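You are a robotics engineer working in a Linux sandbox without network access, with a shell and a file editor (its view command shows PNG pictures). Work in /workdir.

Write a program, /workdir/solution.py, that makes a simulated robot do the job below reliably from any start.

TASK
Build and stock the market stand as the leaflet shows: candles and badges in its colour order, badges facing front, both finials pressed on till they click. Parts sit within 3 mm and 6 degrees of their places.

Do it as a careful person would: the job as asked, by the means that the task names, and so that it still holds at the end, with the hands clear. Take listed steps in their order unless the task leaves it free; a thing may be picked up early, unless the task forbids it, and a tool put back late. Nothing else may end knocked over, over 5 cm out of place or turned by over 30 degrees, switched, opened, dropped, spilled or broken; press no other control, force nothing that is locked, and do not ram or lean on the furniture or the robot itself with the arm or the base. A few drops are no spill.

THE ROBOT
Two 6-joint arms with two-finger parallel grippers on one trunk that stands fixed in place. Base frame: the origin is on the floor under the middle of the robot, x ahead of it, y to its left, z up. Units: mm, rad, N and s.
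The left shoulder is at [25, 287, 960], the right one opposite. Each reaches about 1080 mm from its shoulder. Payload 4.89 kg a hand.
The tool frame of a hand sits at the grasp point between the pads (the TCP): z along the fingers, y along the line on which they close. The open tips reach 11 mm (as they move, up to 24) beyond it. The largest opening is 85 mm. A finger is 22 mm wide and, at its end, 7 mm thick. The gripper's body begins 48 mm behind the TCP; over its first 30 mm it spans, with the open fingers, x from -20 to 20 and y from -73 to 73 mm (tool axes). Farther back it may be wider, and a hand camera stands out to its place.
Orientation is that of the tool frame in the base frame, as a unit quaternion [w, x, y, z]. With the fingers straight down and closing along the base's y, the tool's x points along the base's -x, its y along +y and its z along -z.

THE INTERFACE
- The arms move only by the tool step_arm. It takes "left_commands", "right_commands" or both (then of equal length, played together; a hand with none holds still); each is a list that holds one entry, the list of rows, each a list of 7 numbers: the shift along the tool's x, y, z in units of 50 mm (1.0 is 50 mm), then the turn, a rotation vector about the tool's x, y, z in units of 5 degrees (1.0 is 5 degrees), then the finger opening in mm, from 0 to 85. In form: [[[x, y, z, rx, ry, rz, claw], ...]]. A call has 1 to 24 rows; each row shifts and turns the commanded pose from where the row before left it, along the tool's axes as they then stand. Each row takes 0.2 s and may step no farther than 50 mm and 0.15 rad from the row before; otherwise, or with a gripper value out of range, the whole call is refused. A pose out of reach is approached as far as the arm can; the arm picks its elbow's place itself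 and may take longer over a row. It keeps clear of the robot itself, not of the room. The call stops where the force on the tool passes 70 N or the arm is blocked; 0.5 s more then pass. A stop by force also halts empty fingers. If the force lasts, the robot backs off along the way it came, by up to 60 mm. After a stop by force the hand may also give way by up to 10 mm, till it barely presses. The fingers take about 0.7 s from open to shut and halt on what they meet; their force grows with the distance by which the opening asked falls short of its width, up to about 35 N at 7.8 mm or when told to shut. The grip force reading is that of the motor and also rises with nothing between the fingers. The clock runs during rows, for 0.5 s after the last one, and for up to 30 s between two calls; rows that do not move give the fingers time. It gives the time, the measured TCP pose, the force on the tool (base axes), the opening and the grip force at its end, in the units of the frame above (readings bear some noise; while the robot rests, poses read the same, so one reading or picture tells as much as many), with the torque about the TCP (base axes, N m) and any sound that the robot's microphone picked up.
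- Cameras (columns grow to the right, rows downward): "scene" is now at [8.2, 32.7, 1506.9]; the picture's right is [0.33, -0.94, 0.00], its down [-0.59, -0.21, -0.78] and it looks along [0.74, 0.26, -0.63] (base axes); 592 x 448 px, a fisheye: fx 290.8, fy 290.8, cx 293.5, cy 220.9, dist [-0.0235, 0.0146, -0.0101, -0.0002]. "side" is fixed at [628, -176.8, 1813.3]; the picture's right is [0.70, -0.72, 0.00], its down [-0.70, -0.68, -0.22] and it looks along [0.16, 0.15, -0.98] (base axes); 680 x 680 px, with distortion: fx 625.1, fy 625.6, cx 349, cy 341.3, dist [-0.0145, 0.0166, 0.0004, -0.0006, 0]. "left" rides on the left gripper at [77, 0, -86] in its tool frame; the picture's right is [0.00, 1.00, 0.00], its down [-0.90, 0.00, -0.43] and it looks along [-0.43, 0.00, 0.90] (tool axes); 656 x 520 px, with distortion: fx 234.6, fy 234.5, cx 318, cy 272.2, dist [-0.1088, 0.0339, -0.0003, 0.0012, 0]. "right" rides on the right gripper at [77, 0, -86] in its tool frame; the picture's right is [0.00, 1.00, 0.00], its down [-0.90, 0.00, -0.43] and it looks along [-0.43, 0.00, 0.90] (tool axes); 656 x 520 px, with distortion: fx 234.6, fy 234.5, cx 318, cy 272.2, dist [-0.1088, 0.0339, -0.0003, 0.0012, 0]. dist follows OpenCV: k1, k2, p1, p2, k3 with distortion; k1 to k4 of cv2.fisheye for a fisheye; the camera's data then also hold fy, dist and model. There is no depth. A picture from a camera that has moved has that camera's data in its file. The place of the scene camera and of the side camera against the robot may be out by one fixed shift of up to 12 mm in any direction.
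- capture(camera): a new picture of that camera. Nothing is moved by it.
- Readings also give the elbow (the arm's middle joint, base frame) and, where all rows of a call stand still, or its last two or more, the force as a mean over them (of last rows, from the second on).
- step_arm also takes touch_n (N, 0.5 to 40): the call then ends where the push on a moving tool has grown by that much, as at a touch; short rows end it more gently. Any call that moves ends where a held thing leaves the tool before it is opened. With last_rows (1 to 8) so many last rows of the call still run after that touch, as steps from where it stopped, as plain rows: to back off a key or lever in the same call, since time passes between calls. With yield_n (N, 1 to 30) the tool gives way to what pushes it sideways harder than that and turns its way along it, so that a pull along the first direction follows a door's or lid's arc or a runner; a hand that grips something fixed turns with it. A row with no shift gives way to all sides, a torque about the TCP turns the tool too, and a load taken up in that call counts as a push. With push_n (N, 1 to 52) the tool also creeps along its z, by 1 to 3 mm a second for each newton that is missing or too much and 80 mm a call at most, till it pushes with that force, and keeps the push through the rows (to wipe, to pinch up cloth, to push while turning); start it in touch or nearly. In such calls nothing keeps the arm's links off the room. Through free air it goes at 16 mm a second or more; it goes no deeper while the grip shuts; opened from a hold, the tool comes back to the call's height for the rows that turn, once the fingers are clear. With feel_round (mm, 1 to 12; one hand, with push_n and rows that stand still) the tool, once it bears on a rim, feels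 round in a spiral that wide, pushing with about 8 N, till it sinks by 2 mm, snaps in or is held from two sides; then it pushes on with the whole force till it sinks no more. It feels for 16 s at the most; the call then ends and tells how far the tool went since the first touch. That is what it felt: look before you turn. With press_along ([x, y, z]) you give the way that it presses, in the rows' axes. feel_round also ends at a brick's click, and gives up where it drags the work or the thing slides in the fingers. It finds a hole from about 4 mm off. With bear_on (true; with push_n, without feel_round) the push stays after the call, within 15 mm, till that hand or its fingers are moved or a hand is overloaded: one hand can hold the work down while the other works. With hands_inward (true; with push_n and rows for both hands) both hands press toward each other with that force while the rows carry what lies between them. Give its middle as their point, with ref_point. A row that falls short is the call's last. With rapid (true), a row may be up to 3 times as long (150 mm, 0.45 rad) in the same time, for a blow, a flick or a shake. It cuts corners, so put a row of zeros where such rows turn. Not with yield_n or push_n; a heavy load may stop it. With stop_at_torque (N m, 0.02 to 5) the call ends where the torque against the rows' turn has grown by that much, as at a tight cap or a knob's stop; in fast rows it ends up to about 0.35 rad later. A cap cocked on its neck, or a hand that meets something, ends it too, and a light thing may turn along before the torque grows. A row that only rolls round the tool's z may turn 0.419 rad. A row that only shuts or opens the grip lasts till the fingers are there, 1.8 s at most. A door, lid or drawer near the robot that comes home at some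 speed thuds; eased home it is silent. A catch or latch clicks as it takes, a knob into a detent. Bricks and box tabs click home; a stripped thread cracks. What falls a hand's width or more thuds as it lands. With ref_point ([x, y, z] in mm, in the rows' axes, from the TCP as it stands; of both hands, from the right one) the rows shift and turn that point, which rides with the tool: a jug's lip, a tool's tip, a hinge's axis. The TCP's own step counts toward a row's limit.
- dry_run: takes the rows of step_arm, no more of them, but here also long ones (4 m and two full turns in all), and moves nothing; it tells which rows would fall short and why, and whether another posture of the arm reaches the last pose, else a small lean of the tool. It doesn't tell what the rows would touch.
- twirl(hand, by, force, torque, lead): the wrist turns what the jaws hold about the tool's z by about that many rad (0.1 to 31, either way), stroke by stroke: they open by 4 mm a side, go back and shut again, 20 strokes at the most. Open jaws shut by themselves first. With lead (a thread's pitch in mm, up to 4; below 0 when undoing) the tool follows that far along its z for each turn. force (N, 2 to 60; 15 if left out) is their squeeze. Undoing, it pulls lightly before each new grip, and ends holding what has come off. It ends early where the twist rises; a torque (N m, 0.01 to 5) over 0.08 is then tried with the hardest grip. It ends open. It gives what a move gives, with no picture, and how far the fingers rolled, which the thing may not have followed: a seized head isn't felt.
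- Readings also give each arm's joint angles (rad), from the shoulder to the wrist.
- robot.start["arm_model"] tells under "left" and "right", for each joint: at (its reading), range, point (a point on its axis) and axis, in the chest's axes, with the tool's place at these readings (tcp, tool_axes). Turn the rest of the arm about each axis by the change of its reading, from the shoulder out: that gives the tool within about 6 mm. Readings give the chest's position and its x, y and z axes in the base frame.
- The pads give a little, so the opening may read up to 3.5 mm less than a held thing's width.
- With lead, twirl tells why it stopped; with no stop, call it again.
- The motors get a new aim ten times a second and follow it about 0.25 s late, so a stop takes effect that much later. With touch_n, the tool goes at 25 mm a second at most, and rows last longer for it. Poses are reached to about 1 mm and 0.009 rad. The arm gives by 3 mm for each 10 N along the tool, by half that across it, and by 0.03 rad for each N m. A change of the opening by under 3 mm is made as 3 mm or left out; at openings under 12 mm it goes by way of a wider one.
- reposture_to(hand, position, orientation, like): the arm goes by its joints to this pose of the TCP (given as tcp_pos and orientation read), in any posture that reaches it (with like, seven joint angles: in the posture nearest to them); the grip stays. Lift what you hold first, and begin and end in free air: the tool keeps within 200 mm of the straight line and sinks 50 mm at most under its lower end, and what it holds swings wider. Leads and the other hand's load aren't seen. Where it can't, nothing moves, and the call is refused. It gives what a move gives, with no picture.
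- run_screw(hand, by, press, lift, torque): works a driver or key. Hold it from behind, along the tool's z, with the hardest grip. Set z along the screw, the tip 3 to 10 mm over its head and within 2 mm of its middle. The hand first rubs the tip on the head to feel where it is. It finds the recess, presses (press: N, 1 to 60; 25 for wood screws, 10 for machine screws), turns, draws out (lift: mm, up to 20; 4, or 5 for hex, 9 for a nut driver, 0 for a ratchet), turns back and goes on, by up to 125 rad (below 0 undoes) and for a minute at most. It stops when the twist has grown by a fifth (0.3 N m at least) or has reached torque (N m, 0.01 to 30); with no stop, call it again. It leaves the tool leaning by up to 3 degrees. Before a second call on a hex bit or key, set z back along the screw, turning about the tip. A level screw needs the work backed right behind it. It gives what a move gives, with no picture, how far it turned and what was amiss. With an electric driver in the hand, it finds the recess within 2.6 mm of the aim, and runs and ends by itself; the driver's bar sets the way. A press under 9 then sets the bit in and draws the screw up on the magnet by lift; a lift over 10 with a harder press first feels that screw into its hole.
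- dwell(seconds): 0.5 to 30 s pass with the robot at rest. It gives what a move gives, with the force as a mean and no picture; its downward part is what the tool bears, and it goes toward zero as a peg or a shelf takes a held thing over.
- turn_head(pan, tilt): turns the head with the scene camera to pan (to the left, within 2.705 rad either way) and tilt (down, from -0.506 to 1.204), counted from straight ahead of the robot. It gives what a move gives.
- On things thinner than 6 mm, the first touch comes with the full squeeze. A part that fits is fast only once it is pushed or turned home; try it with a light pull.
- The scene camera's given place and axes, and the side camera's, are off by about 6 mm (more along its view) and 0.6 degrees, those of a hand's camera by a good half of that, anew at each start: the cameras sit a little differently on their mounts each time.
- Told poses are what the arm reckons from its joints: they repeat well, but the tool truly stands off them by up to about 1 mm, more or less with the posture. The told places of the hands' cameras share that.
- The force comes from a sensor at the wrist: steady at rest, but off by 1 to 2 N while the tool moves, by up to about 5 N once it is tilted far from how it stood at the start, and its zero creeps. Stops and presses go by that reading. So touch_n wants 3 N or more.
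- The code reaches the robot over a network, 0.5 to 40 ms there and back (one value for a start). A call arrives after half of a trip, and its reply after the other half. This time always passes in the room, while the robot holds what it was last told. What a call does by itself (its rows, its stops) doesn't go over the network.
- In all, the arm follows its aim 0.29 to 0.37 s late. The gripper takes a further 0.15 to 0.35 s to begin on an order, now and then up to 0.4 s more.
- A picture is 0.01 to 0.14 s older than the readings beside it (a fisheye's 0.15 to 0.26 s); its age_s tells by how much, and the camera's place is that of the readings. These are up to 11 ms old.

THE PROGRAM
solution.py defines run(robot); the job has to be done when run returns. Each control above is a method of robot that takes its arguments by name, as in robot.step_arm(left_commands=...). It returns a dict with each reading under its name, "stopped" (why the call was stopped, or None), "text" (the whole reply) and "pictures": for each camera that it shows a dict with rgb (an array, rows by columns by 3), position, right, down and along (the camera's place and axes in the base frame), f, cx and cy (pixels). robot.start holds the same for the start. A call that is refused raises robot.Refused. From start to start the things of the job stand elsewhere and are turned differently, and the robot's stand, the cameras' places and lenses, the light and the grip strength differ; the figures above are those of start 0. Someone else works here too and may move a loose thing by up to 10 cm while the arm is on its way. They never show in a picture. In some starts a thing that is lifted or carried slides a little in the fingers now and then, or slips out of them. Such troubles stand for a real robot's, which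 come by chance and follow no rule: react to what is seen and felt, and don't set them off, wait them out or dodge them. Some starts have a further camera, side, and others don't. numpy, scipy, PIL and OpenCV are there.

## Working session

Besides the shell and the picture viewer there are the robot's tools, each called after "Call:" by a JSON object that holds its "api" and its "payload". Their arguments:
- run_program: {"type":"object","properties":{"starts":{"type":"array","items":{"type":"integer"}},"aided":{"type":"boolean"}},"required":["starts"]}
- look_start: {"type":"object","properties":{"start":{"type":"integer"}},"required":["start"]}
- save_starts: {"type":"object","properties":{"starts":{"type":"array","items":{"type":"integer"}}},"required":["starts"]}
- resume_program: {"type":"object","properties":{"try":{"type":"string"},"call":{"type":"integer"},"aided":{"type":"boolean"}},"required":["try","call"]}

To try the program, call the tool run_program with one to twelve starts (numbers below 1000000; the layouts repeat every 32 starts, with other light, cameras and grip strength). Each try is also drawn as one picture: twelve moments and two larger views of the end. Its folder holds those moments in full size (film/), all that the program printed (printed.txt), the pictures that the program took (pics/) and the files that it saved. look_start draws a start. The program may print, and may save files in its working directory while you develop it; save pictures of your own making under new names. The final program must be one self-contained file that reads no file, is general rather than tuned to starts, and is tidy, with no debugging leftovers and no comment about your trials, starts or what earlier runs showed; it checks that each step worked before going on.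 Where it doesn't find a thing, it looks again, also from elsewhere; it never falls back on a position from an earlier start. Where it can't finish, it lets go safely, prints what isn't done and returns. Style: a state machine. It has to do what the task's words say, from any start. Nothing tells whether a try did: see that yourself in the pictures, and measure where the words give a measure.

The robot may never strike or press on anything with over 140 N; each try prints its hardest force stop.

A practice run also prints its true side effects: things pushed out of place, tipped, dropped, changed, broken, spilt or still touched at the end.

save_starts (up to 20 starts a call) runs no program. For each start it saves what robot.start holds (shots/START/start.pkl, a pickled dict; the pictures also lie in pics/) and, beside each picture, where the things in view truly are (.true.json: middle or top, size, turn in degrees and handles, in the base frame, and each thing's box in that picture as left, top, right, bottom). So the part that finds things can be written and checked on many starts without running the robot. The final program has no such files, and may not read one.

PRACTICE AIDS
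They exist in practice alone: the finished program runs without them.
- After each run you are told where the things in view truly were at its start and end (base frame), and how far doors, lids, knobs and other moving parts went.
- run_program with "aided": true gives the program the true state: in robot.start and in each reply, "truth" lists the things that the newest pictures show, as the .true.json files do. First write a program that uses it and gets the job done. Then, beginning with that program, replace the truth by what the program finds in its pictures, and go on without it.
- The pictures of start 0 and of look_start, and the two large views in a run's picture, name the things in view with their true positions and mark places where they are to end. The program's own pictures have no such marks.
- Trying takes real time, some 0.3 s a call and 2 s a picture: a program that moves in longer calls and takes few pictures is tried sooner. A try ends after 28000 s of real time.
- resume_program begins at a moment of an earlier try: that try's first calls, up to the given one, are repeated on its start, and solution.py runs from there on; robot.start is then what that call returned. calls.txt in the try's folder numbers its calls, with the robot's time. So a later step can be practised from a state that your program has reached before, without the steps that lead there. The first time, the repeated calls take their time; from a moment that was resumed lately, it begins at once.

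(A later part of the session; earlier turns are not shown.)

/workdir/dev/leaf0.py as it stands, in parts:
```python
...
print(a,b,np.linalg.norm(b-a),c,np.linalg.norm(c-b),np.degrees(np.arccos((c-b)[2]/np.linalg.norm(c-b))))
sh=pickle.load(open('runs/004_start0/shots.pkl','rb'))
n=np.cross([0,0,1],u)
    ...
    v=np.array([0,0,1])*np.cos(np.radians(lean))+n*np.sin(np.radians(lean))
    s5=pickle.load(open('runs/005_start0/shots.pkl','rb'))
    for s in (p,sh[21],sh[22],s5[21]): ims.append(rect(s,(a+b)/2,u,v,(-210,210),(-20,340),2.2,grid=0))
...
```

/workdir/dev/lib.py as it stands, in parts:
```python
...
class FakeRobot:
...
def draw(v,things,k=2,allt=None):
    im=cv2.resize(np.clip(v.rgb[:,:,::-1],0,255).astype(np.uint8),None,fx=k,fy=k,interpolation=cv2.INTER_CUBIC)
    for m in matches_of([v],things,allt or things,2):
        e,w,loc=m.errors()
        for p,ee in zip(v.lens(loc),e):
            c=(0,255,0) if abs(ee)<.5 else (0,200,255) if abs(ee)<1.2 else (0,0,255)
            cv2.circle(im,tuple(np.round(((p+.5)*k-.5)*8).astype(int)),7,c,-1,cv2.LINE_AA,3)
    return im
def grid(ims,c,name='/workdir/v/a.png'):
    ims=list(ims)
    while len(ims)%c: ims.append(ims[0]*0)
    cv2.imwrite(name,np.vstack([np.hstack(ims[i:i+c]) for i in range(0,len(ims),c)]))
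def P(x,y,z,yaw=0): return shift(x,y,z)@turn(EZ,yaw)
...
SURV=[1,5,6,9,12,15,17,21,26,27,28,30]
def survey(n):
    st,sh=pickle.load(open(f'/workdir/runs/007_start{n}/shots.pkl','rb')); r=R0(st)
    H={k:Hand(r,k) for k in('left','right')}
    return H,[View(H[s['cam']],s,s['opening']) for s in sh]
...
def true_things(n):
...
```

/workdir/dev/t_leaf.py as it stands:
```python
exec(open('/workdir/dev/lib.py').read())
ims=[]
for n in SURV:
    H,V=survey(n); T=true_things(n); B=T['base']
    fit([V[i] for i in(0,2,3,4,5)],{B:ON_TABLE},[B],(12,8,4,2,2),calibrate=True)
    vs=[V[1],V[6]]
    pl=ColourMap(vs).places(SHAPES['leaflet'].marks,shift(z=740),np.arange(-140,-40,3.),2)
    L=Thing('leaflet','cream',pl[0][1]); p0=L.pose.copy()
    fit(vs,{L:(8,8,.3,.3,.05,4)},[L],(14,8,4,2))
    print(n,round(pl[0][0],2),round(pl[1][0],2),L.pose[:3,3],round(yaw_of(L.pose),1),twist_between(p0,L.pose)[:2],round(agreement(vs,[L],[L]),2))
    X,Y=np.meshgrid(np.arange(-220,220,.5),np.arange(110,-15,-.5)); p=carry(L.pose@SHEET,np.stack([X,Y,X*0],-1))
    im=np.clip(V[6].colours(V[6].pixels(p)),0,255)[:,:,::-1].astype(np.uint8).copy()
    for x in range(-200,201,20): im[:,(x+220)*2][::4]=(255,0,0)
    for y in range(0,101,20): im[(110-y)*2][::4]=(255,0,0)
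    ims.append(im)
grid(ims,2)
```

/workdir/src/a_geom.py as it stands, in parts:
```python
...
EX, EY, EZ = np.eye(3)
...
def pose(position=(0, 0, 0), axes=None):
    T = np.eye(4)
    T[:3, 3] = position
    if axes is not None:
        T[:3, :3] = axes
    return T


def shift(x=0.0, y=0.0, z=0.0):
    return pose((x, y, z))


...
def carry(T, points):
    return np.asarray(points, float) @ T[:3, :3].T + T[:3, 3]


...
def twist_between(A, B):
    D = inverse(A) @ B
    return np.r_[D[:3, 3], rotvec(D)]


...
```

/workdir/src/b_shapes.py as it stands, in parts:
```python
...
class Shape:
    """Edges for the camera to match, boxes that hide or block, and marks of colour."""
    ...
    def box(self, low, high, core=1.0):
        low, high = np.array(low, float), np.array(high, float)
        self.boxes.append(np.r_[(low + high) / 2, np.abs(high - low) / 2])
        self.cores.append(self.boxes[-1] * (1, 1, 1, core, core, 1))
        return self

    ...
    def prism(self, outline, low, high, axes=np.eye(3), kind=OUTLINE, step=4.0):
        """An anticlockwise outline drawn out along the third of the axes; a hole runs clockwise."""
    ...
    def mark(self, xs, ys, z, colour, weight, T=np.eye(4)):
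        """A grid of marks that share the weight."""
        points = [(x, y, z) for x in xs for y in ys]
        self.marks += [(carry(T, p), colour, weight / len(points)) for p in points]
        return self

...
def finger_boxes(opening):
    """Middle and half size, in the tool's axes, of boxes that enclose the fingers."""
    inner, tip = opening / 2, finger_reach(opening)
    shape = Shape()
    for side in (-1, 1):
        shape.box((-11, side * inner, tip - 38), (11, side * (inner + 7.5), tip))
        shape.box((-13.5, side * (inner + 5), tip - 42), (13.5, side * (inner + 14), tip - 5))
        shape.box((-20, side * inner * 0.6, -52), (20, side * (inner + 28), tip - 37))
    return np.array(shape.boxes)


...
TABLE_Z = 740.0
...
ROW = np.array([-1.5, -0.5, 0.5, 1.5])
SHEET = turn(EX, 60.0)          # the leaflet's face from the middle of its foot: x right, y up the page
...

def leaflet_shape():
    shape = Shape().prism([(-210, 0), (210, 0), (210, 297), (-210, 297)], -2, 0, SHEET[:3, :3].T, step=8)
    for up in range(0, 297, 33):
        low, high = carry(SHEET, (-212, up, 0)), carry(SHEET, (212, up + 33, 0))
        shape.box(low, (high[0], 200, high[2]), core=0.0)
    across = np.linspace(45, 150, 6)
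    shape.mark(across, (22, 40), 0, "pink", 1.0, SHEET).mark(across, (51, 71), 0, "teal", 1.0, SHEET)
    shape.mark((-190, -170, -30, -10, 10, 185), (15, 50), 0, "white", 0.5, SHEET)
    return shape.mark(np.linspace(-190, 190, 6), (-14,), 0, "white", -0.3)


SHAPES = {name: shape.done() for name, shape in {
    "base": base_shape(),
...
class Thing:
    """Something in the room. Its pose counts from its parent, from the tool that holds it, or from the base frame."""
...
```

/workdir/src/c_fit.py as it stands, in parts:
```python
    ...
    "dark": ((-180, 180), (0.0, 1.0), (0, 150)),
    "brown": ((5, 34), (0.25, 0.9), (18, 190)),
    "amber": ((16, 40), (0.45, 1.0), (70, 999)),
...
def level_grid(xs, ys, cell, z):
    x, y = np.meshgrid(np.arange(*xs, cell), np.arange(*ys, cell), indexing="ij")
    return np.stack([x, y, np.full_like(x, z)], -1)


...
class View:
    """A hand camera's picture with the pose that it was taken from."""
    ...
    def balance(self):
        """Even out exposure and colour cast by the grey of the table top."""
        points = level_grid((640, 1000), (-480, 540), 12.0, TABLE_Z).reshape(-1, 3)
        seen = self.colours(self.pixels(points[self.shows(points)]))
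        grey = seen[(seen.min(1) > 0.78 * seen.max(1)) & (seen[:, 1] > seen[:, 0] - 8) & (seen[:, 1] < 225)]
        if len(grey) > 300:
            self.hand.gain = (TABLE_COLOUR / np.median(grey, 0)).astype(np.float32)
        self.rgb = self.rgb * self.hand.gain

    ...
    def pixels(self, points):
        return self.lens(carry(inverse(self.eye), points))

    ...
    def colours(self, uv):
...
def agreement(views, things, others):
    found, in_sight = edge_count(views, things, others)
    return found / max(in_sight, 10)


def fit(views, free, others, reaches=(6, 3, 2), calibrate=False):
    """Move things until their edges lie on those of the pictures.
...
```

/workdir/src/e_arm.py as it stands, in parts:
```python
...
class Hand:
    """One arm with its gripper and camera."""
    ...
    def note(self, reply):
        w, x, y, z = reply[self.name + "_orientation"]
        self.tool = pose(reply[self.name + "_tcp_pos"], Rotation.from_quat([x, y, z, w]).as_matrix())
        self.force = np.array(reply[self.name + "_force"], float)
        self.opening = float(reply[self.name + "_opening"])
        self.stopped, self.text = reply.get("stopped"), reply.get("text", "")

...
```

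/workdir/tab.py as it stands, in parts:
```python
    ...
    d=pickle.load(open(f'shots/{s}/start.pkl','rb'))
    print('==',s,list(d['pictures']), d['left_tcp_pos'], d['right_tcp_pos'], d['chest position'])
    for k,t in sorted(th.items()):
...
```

View /workdir/v/a.png

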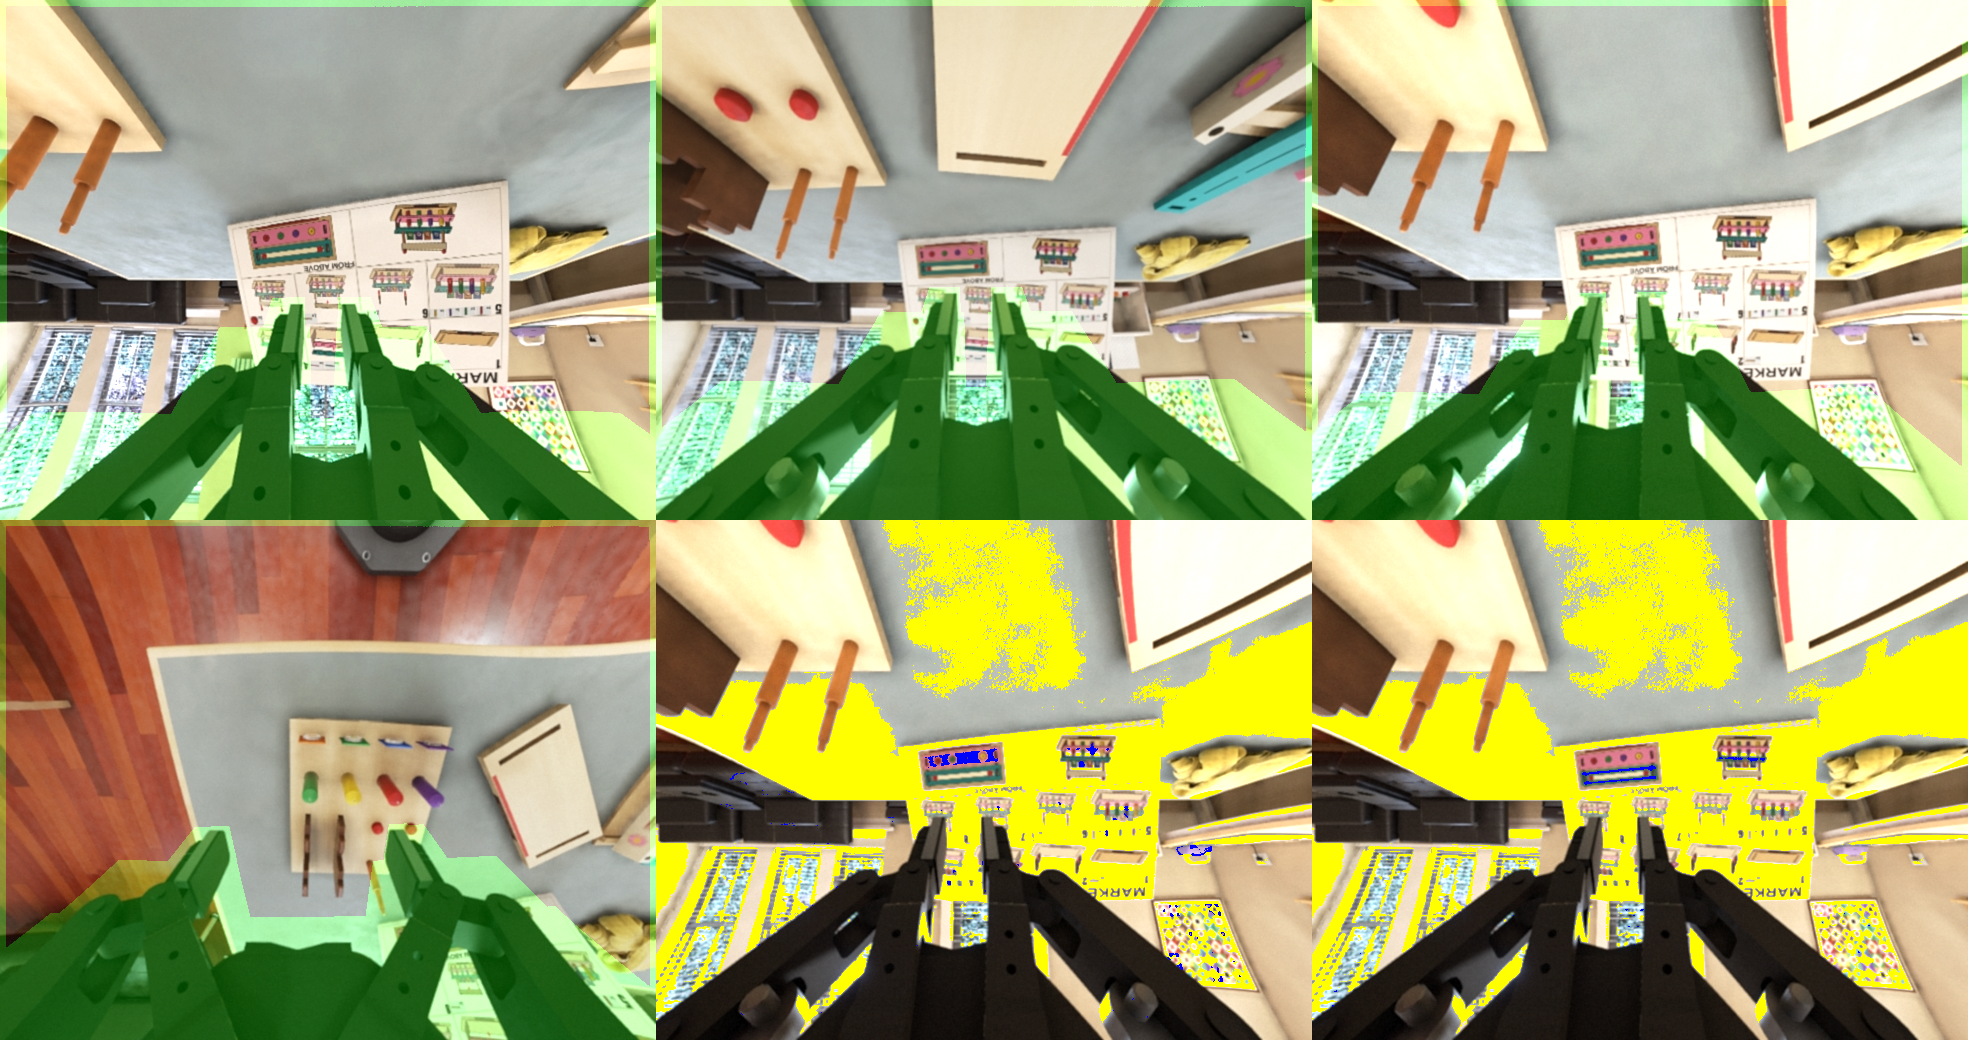

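```bash
cd /workdir; python3 - <<'E'
p='src/b_shapes.py'; s=open(p).read()
a=s.index('def leaflet_shape'); b=s.index('SHAPES = ')
s=s[:a]+'''def leaflet_shape():
    shape = Shape().prism([(-215, 0), (215, 0), (215, 300), (-215, 300)], -2, 0, SHEET[:3, :3].T, step=8)
    for up in range(0, 300, 30):
        low, high = carry(SHEET, (-215, up, 0)), carry(SHEET, (215, up + 30, 0))
        shape.box(low, (215, 200, high[2]), core=0.0)
    across = np.linspace(45, 150, 6)
    shape.mark(across, (24, 38), 0, "reddish", 1.0, SHEET).mark(across, (52, 70), 0, "greenish", 0.7, SHEET)
    shape.mark((-195, -175, -35, -15, 10, 195), (20, 60), 0, "white", 0.5, SHEET)
    return shape.mark((-125, -105, -85), (32, 52), 0, "white", -0.3, SHEET)


'''+s[b:]
s=s.replace('''        shape.box((-20, side * inner * 0.6, -52), (20, side * (inner + 28), tip - 37))
''','''        shape.box((-20, side * inner * 0.6, -52), (20, side * (inner + 28), tip - 37))
        shape.box((-14, side * inner, -52), (14, side * min(inner + 44, 73), tip - 52))
''')
open(p,'w').write(s)
p='src/c_fit.py'; s=open(p).read()
s=s.replace('''    "brown":''','''    "reddish": ((-45, 12), (0.22, 1.0), (60, 999)),
    "greenish": ((90, 200), (0.14, 1.0), (30, 999)),
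    "brown":''')
s=s.replace('level_grid((640, 1000), (-480, 540), 12.0, TABLE_Z)','level_grid((620, 1060), (-520, 560), 10.0, TABLE_Z)')
open(p,'w').write(s)
E
sed -i 's/^grid(ims,2)/grid(ims[:4],2)/' dev/t_leaf.py; python3 dev/t_leaf.py
cat > dev/t_tray.py <<'E'
exec(open('/workdir/dev/lib.py').read())
SE=[('badge',c,P(x,-120,4)) for c,x in zip(('purple','blue','green','orange'),ROW*58)]+[('candle',c,P(x,-55,4)) for c,x in zip(('purple','red','yellow','green'),ROW*58)]+[('side','brown',P(x,70,4,90)) for x in(35,90)]+[('post','amber',P(x,115,5)) for x in(-90,-30)]
res=[];ims=[]
for n in SURV:
    H,V=survey(n); T=true_things(n); B=T['base']; Tr=T['tray']; vs=[V[i] for i in(0,1,2,3,4,5)]
    fit(vs,{B:ON_TABLE},[B],(12,8,4,2,2),calibrate=True)
    parts=[Thing(k,c,p.copy(),Tr) for k,c,p in SE]; o=[B,Tr]+parts
    for t in parts: t.pivot=np.array([0,0,10.])
    fit(vs,{Tr:(6,6,2,.02,.02,2)},o,(10,5,2))
    fit(vs,{t:(3,3,1,.01 if t.kind!='badge' else 2,.01,.01) for t in parts},o,(5,3,2))
    res.append([np.r_[twist_between(p,t.pose)[:3],np.degrees(twist_between(p,t.pose)[3]),agreement(vs,[t],o)] for t,(_,_,p) in zip(parts,SE)]+[np.r_[twist_between(true_things(n)['tray'].pose,Tr.pose)[:3],0,agreement(vs,[Tr],o)]])
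    if n in(15,9): ims+= [draw(V[1],o,1.5)[:620],draw(V[0],o,1.5)[:620]]
res=np.array(res)
for i in range(13): print((SE+[('tray','')])[i][:2],np.median(res[:,i],0),res[:,i].std(0))
grid(ims,2)
E
python3 dev/t_tray.py
```

```text
1 0.93 0.88 [1086.92   27.68  740.03] -76.1 [ 0.06 -1.13] 0.68
5 1.0 0.98 [1080.92 -138.3   740.09] -78.2 [ 5.67 -4.13] 0.97
6 0.98 0.94 [1166.32  186.28  739.68] -78.8 [  8.47 -10.79] 0.95
9 1.0 0.9 [1079.82  100.14  739.27] -99.0 [ 0.66 -4.13] 0.92
12 0.97 0.93 [1107.    133.09  740.48] -100.2 [-8.74 -2.71] 0.96
15 1.0 0.87 [1183.8    33.58  740.22] -82.1 [-2.15 -8.07] 0.95
17 1.0 0.97 [1122.51  -68.9   739.94] -83.5 [5.26 1.62] 0.99
21 0.97 0.88 [1132.09   85.27  740.01] -106.6 [ 9.03 -5.13] 0.92
26 1.0 0.93 [1140.85  -31.06  739.91] -87.0 [ 2.93 -7.2 ] 0.94
27 0.95 0.9 [1081.13    8.29  739.99] -97.6 [ 8.88 -5.27] 0.94
28 0.97 0.93 [1119.33   15.02  740.01] -75.0 [ 0.8  -0.87] 0.64
30 0.98 0.93 [1107.79   53.72  739.17] -78.8 [ 9.2 -9.4] 0.85
('badge', 'purple') [-0.23 -0.27 -0.06  1.52  0.65] [0.29 0.55 0.44 0.63 0.13]
('badge', 'blue') [-0.1  -0.57 -0.2   1.06  0.54] [0.56 0.59 0.56 0.81 0.12]
('badge', 'green') [ 0.05 -0.38 -0.2   1.25  0.63] [0.99 0.78 0.59 0.68 0.14]
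('badge', 'orange') [ 0.09  0.05 -0.29  1.13  0.75] [1.55 0.65 0.46 0.72 0.15]
('candle', 'purple') [ 0.74  0.12  0.   -0.    0.56] [0.69 0.18 0.   0.   0.07]
('candle', 'red') [0.27 0.28 0.   0.   0.8 ] [1.13 0.17 0.   0.   0.13]
('candle', 'yellow') [ 1.1   0.32 -0.    0.    0.91] [0.73 0.33 0.   0.   0.04]
('candle', 'green') [ 1.7   0.29  0.   -0.    0.63] [0.91 0.43 0.   0.   0.08]
('side', 'brown') [ 0.5  -0.18 -1.72 -0.    0.94] [0.26 0.21 0.48 0.   0.02]
('side', 'brown') [ 0.55 -0.35 -2.04  0.    0.96] [0.32 0.29 0.56 0.   0.02]
('post', 'amber') [-0.19  0.65 -0.35  0.    0.96] [0.23 0.32 0.39 0.   0.02]
('post', 'amber') [ 0.11  0.72 -0.5   0.    0.97] [0.24 0.32 0.66 0.   0.01]
('tray', '') [ 0.72 -0.15 -1.24  0.    0.98] [0.91 0.4  0.3  0.   0.04]
```

View /workdir/v/a.png

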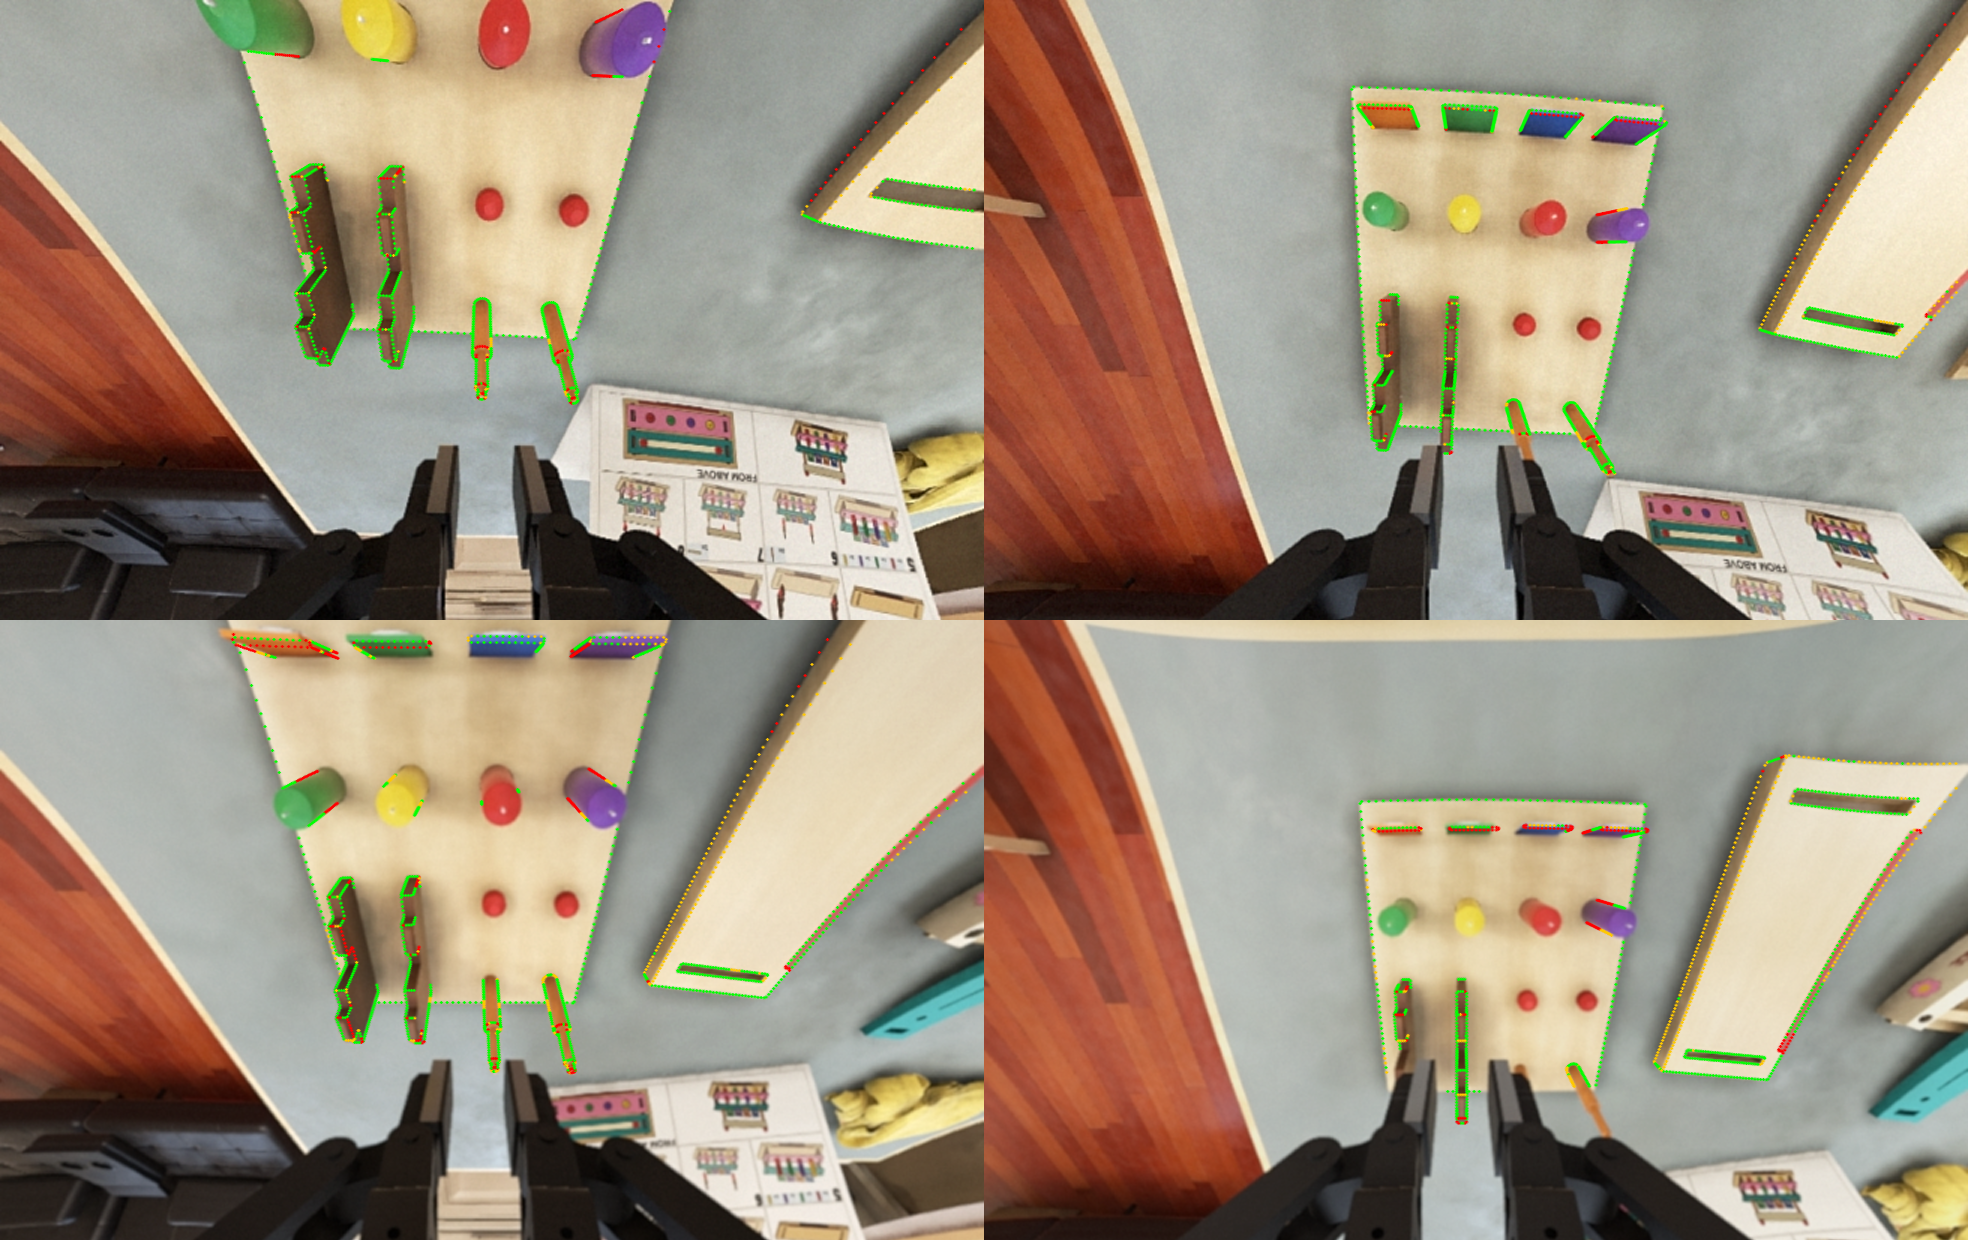

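```bash
cd /workdir; cat > dev/t_prof.py <<'E'
exec(open('/workdir/dev/lib.py').read())
r=FakeRobot(0); H={k:Hand(r,k) for k in('left','right')}
sh=pickle.load(open('runs/004_start0/shots.pkl','rb')); V=[View(H[s['cam']],s,s['state'][s['cam']+'_opening']) for s in sh]
s5=pickle.load(open('runs/005_start0/shots.pkl','rb')); W=[View(H[s['cam']],s,s['state'][s['cam']+'_opening']) for s in s5]
T=true_things(0); B,Tr=T['base'],T['tray']; Tr.pose=Tr.pose@shift(z=-1.5)
fit([V[i] for i in(0,2,3,7,8,11,12,13,14,15,16,17,18)]+[W[0],W[3],W[8]],{B:ON_TABLE,Tr:(3,3,2,.02,.02,2)},[B,Tr],(12,8,4,2,2),calibrate=True)
fit([V[i] for i in(24,28,29,30,31,34)]+[W[4]],{B:(.01,.01)},[B],(12,8,4,2,2),calibrate=True)
print(B.pose[:3,3],Tr.pose[:3,3],[twist_between(h.told_mount,h.mount) for h in H.values()])
def rect(v,o,u,ur,zr,k=6):
    a=np.arange(*ur,1/k); b=np.arange(zr[1],zr[0],-1/k)
    p=np.array(o,float)+a[None,:,None]*np.array(u,float)+b[:,None,None]*EZ
    im=np.clip(v.colours(v.pixels(p))*1.1,0,255)[:,:,::-1].astype(np.uint8).copy()
    for g in range(-200,200,10):
        x=int((g-ur[0])*k); y=int((zr[1]-g)*k)
        if 0<=x<im.shape[1]: im[::5,x]=(255,0,0)
        if 0<=y<im.shape[0]: im[y,::5]=(255,0,0); cv2.putText(im,str(g),(0,y),0,.4,(0,0,255),1)
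    return im
zr=(-5,125)
ims=[rect(V[9],(950,-399.5,744),EX,(-70,70),zr),rect(V[5],(760,-305,744),EY,(-55,55),zr),rect(V[9],(825,-392,744),EX,(-20,20),zr),rect(V[29],(0,0,0),EX,(-1,1),zr),rect(V[18],(910,-215.5,744),EY,(-20,20),zr)]
a=np.hstack(ims)
tl=W[18].told_tool
p=W[19]; print(s5[19]['state']['right_tcp_pos'],s5[17]['state']['right_tcp_pos'],s5[24]['state']['right_tcp_pos'],s5[22]['state']['right_tcp_pos'])
def held(i,j,o): return np.array(s5[i]['state']['right_tcp_pos'])-s5[j]['state']['right_tcp_pos']+np.array(o)
ims=[rect(W[19],held(19,17,(950,-335.5,744)),EX,(-70,70),(-10,70)),rect(W[24],held(24,22,(995,-215,745)),EX,(-20,20),(-10,70)),rect(W[9],held(9,7,(825,-218,744)),EX,(-20,20),(-10,70)),rect(W[4],(780,-50,950-68),EX,(-30,30),(-10,70))]
b=np.hstack(ims); b=np.pad(b,((0,0),(0,a.shape[1]-b.shape[1]),(0,0)))
cv2.imwrite('v/a.png',np.vstack([a,b]))
E
python3 dev/t_prof.py
```

```text
[775.58 -13.82 739.74] [ 879.59 -305.26  738.64] [array([-0.28,  1.41, -4.91,  0.  , -0.  ,  0.  ]), array([-0.75, -3.73, -8.32, -0.01,  0.01, -0.  ])]
[780.3, -50.2, 965.0] [964.6, -339.7, 830.0] [780.4, -50.7, 990.5] [992.1, -215.1, 859.6]
```

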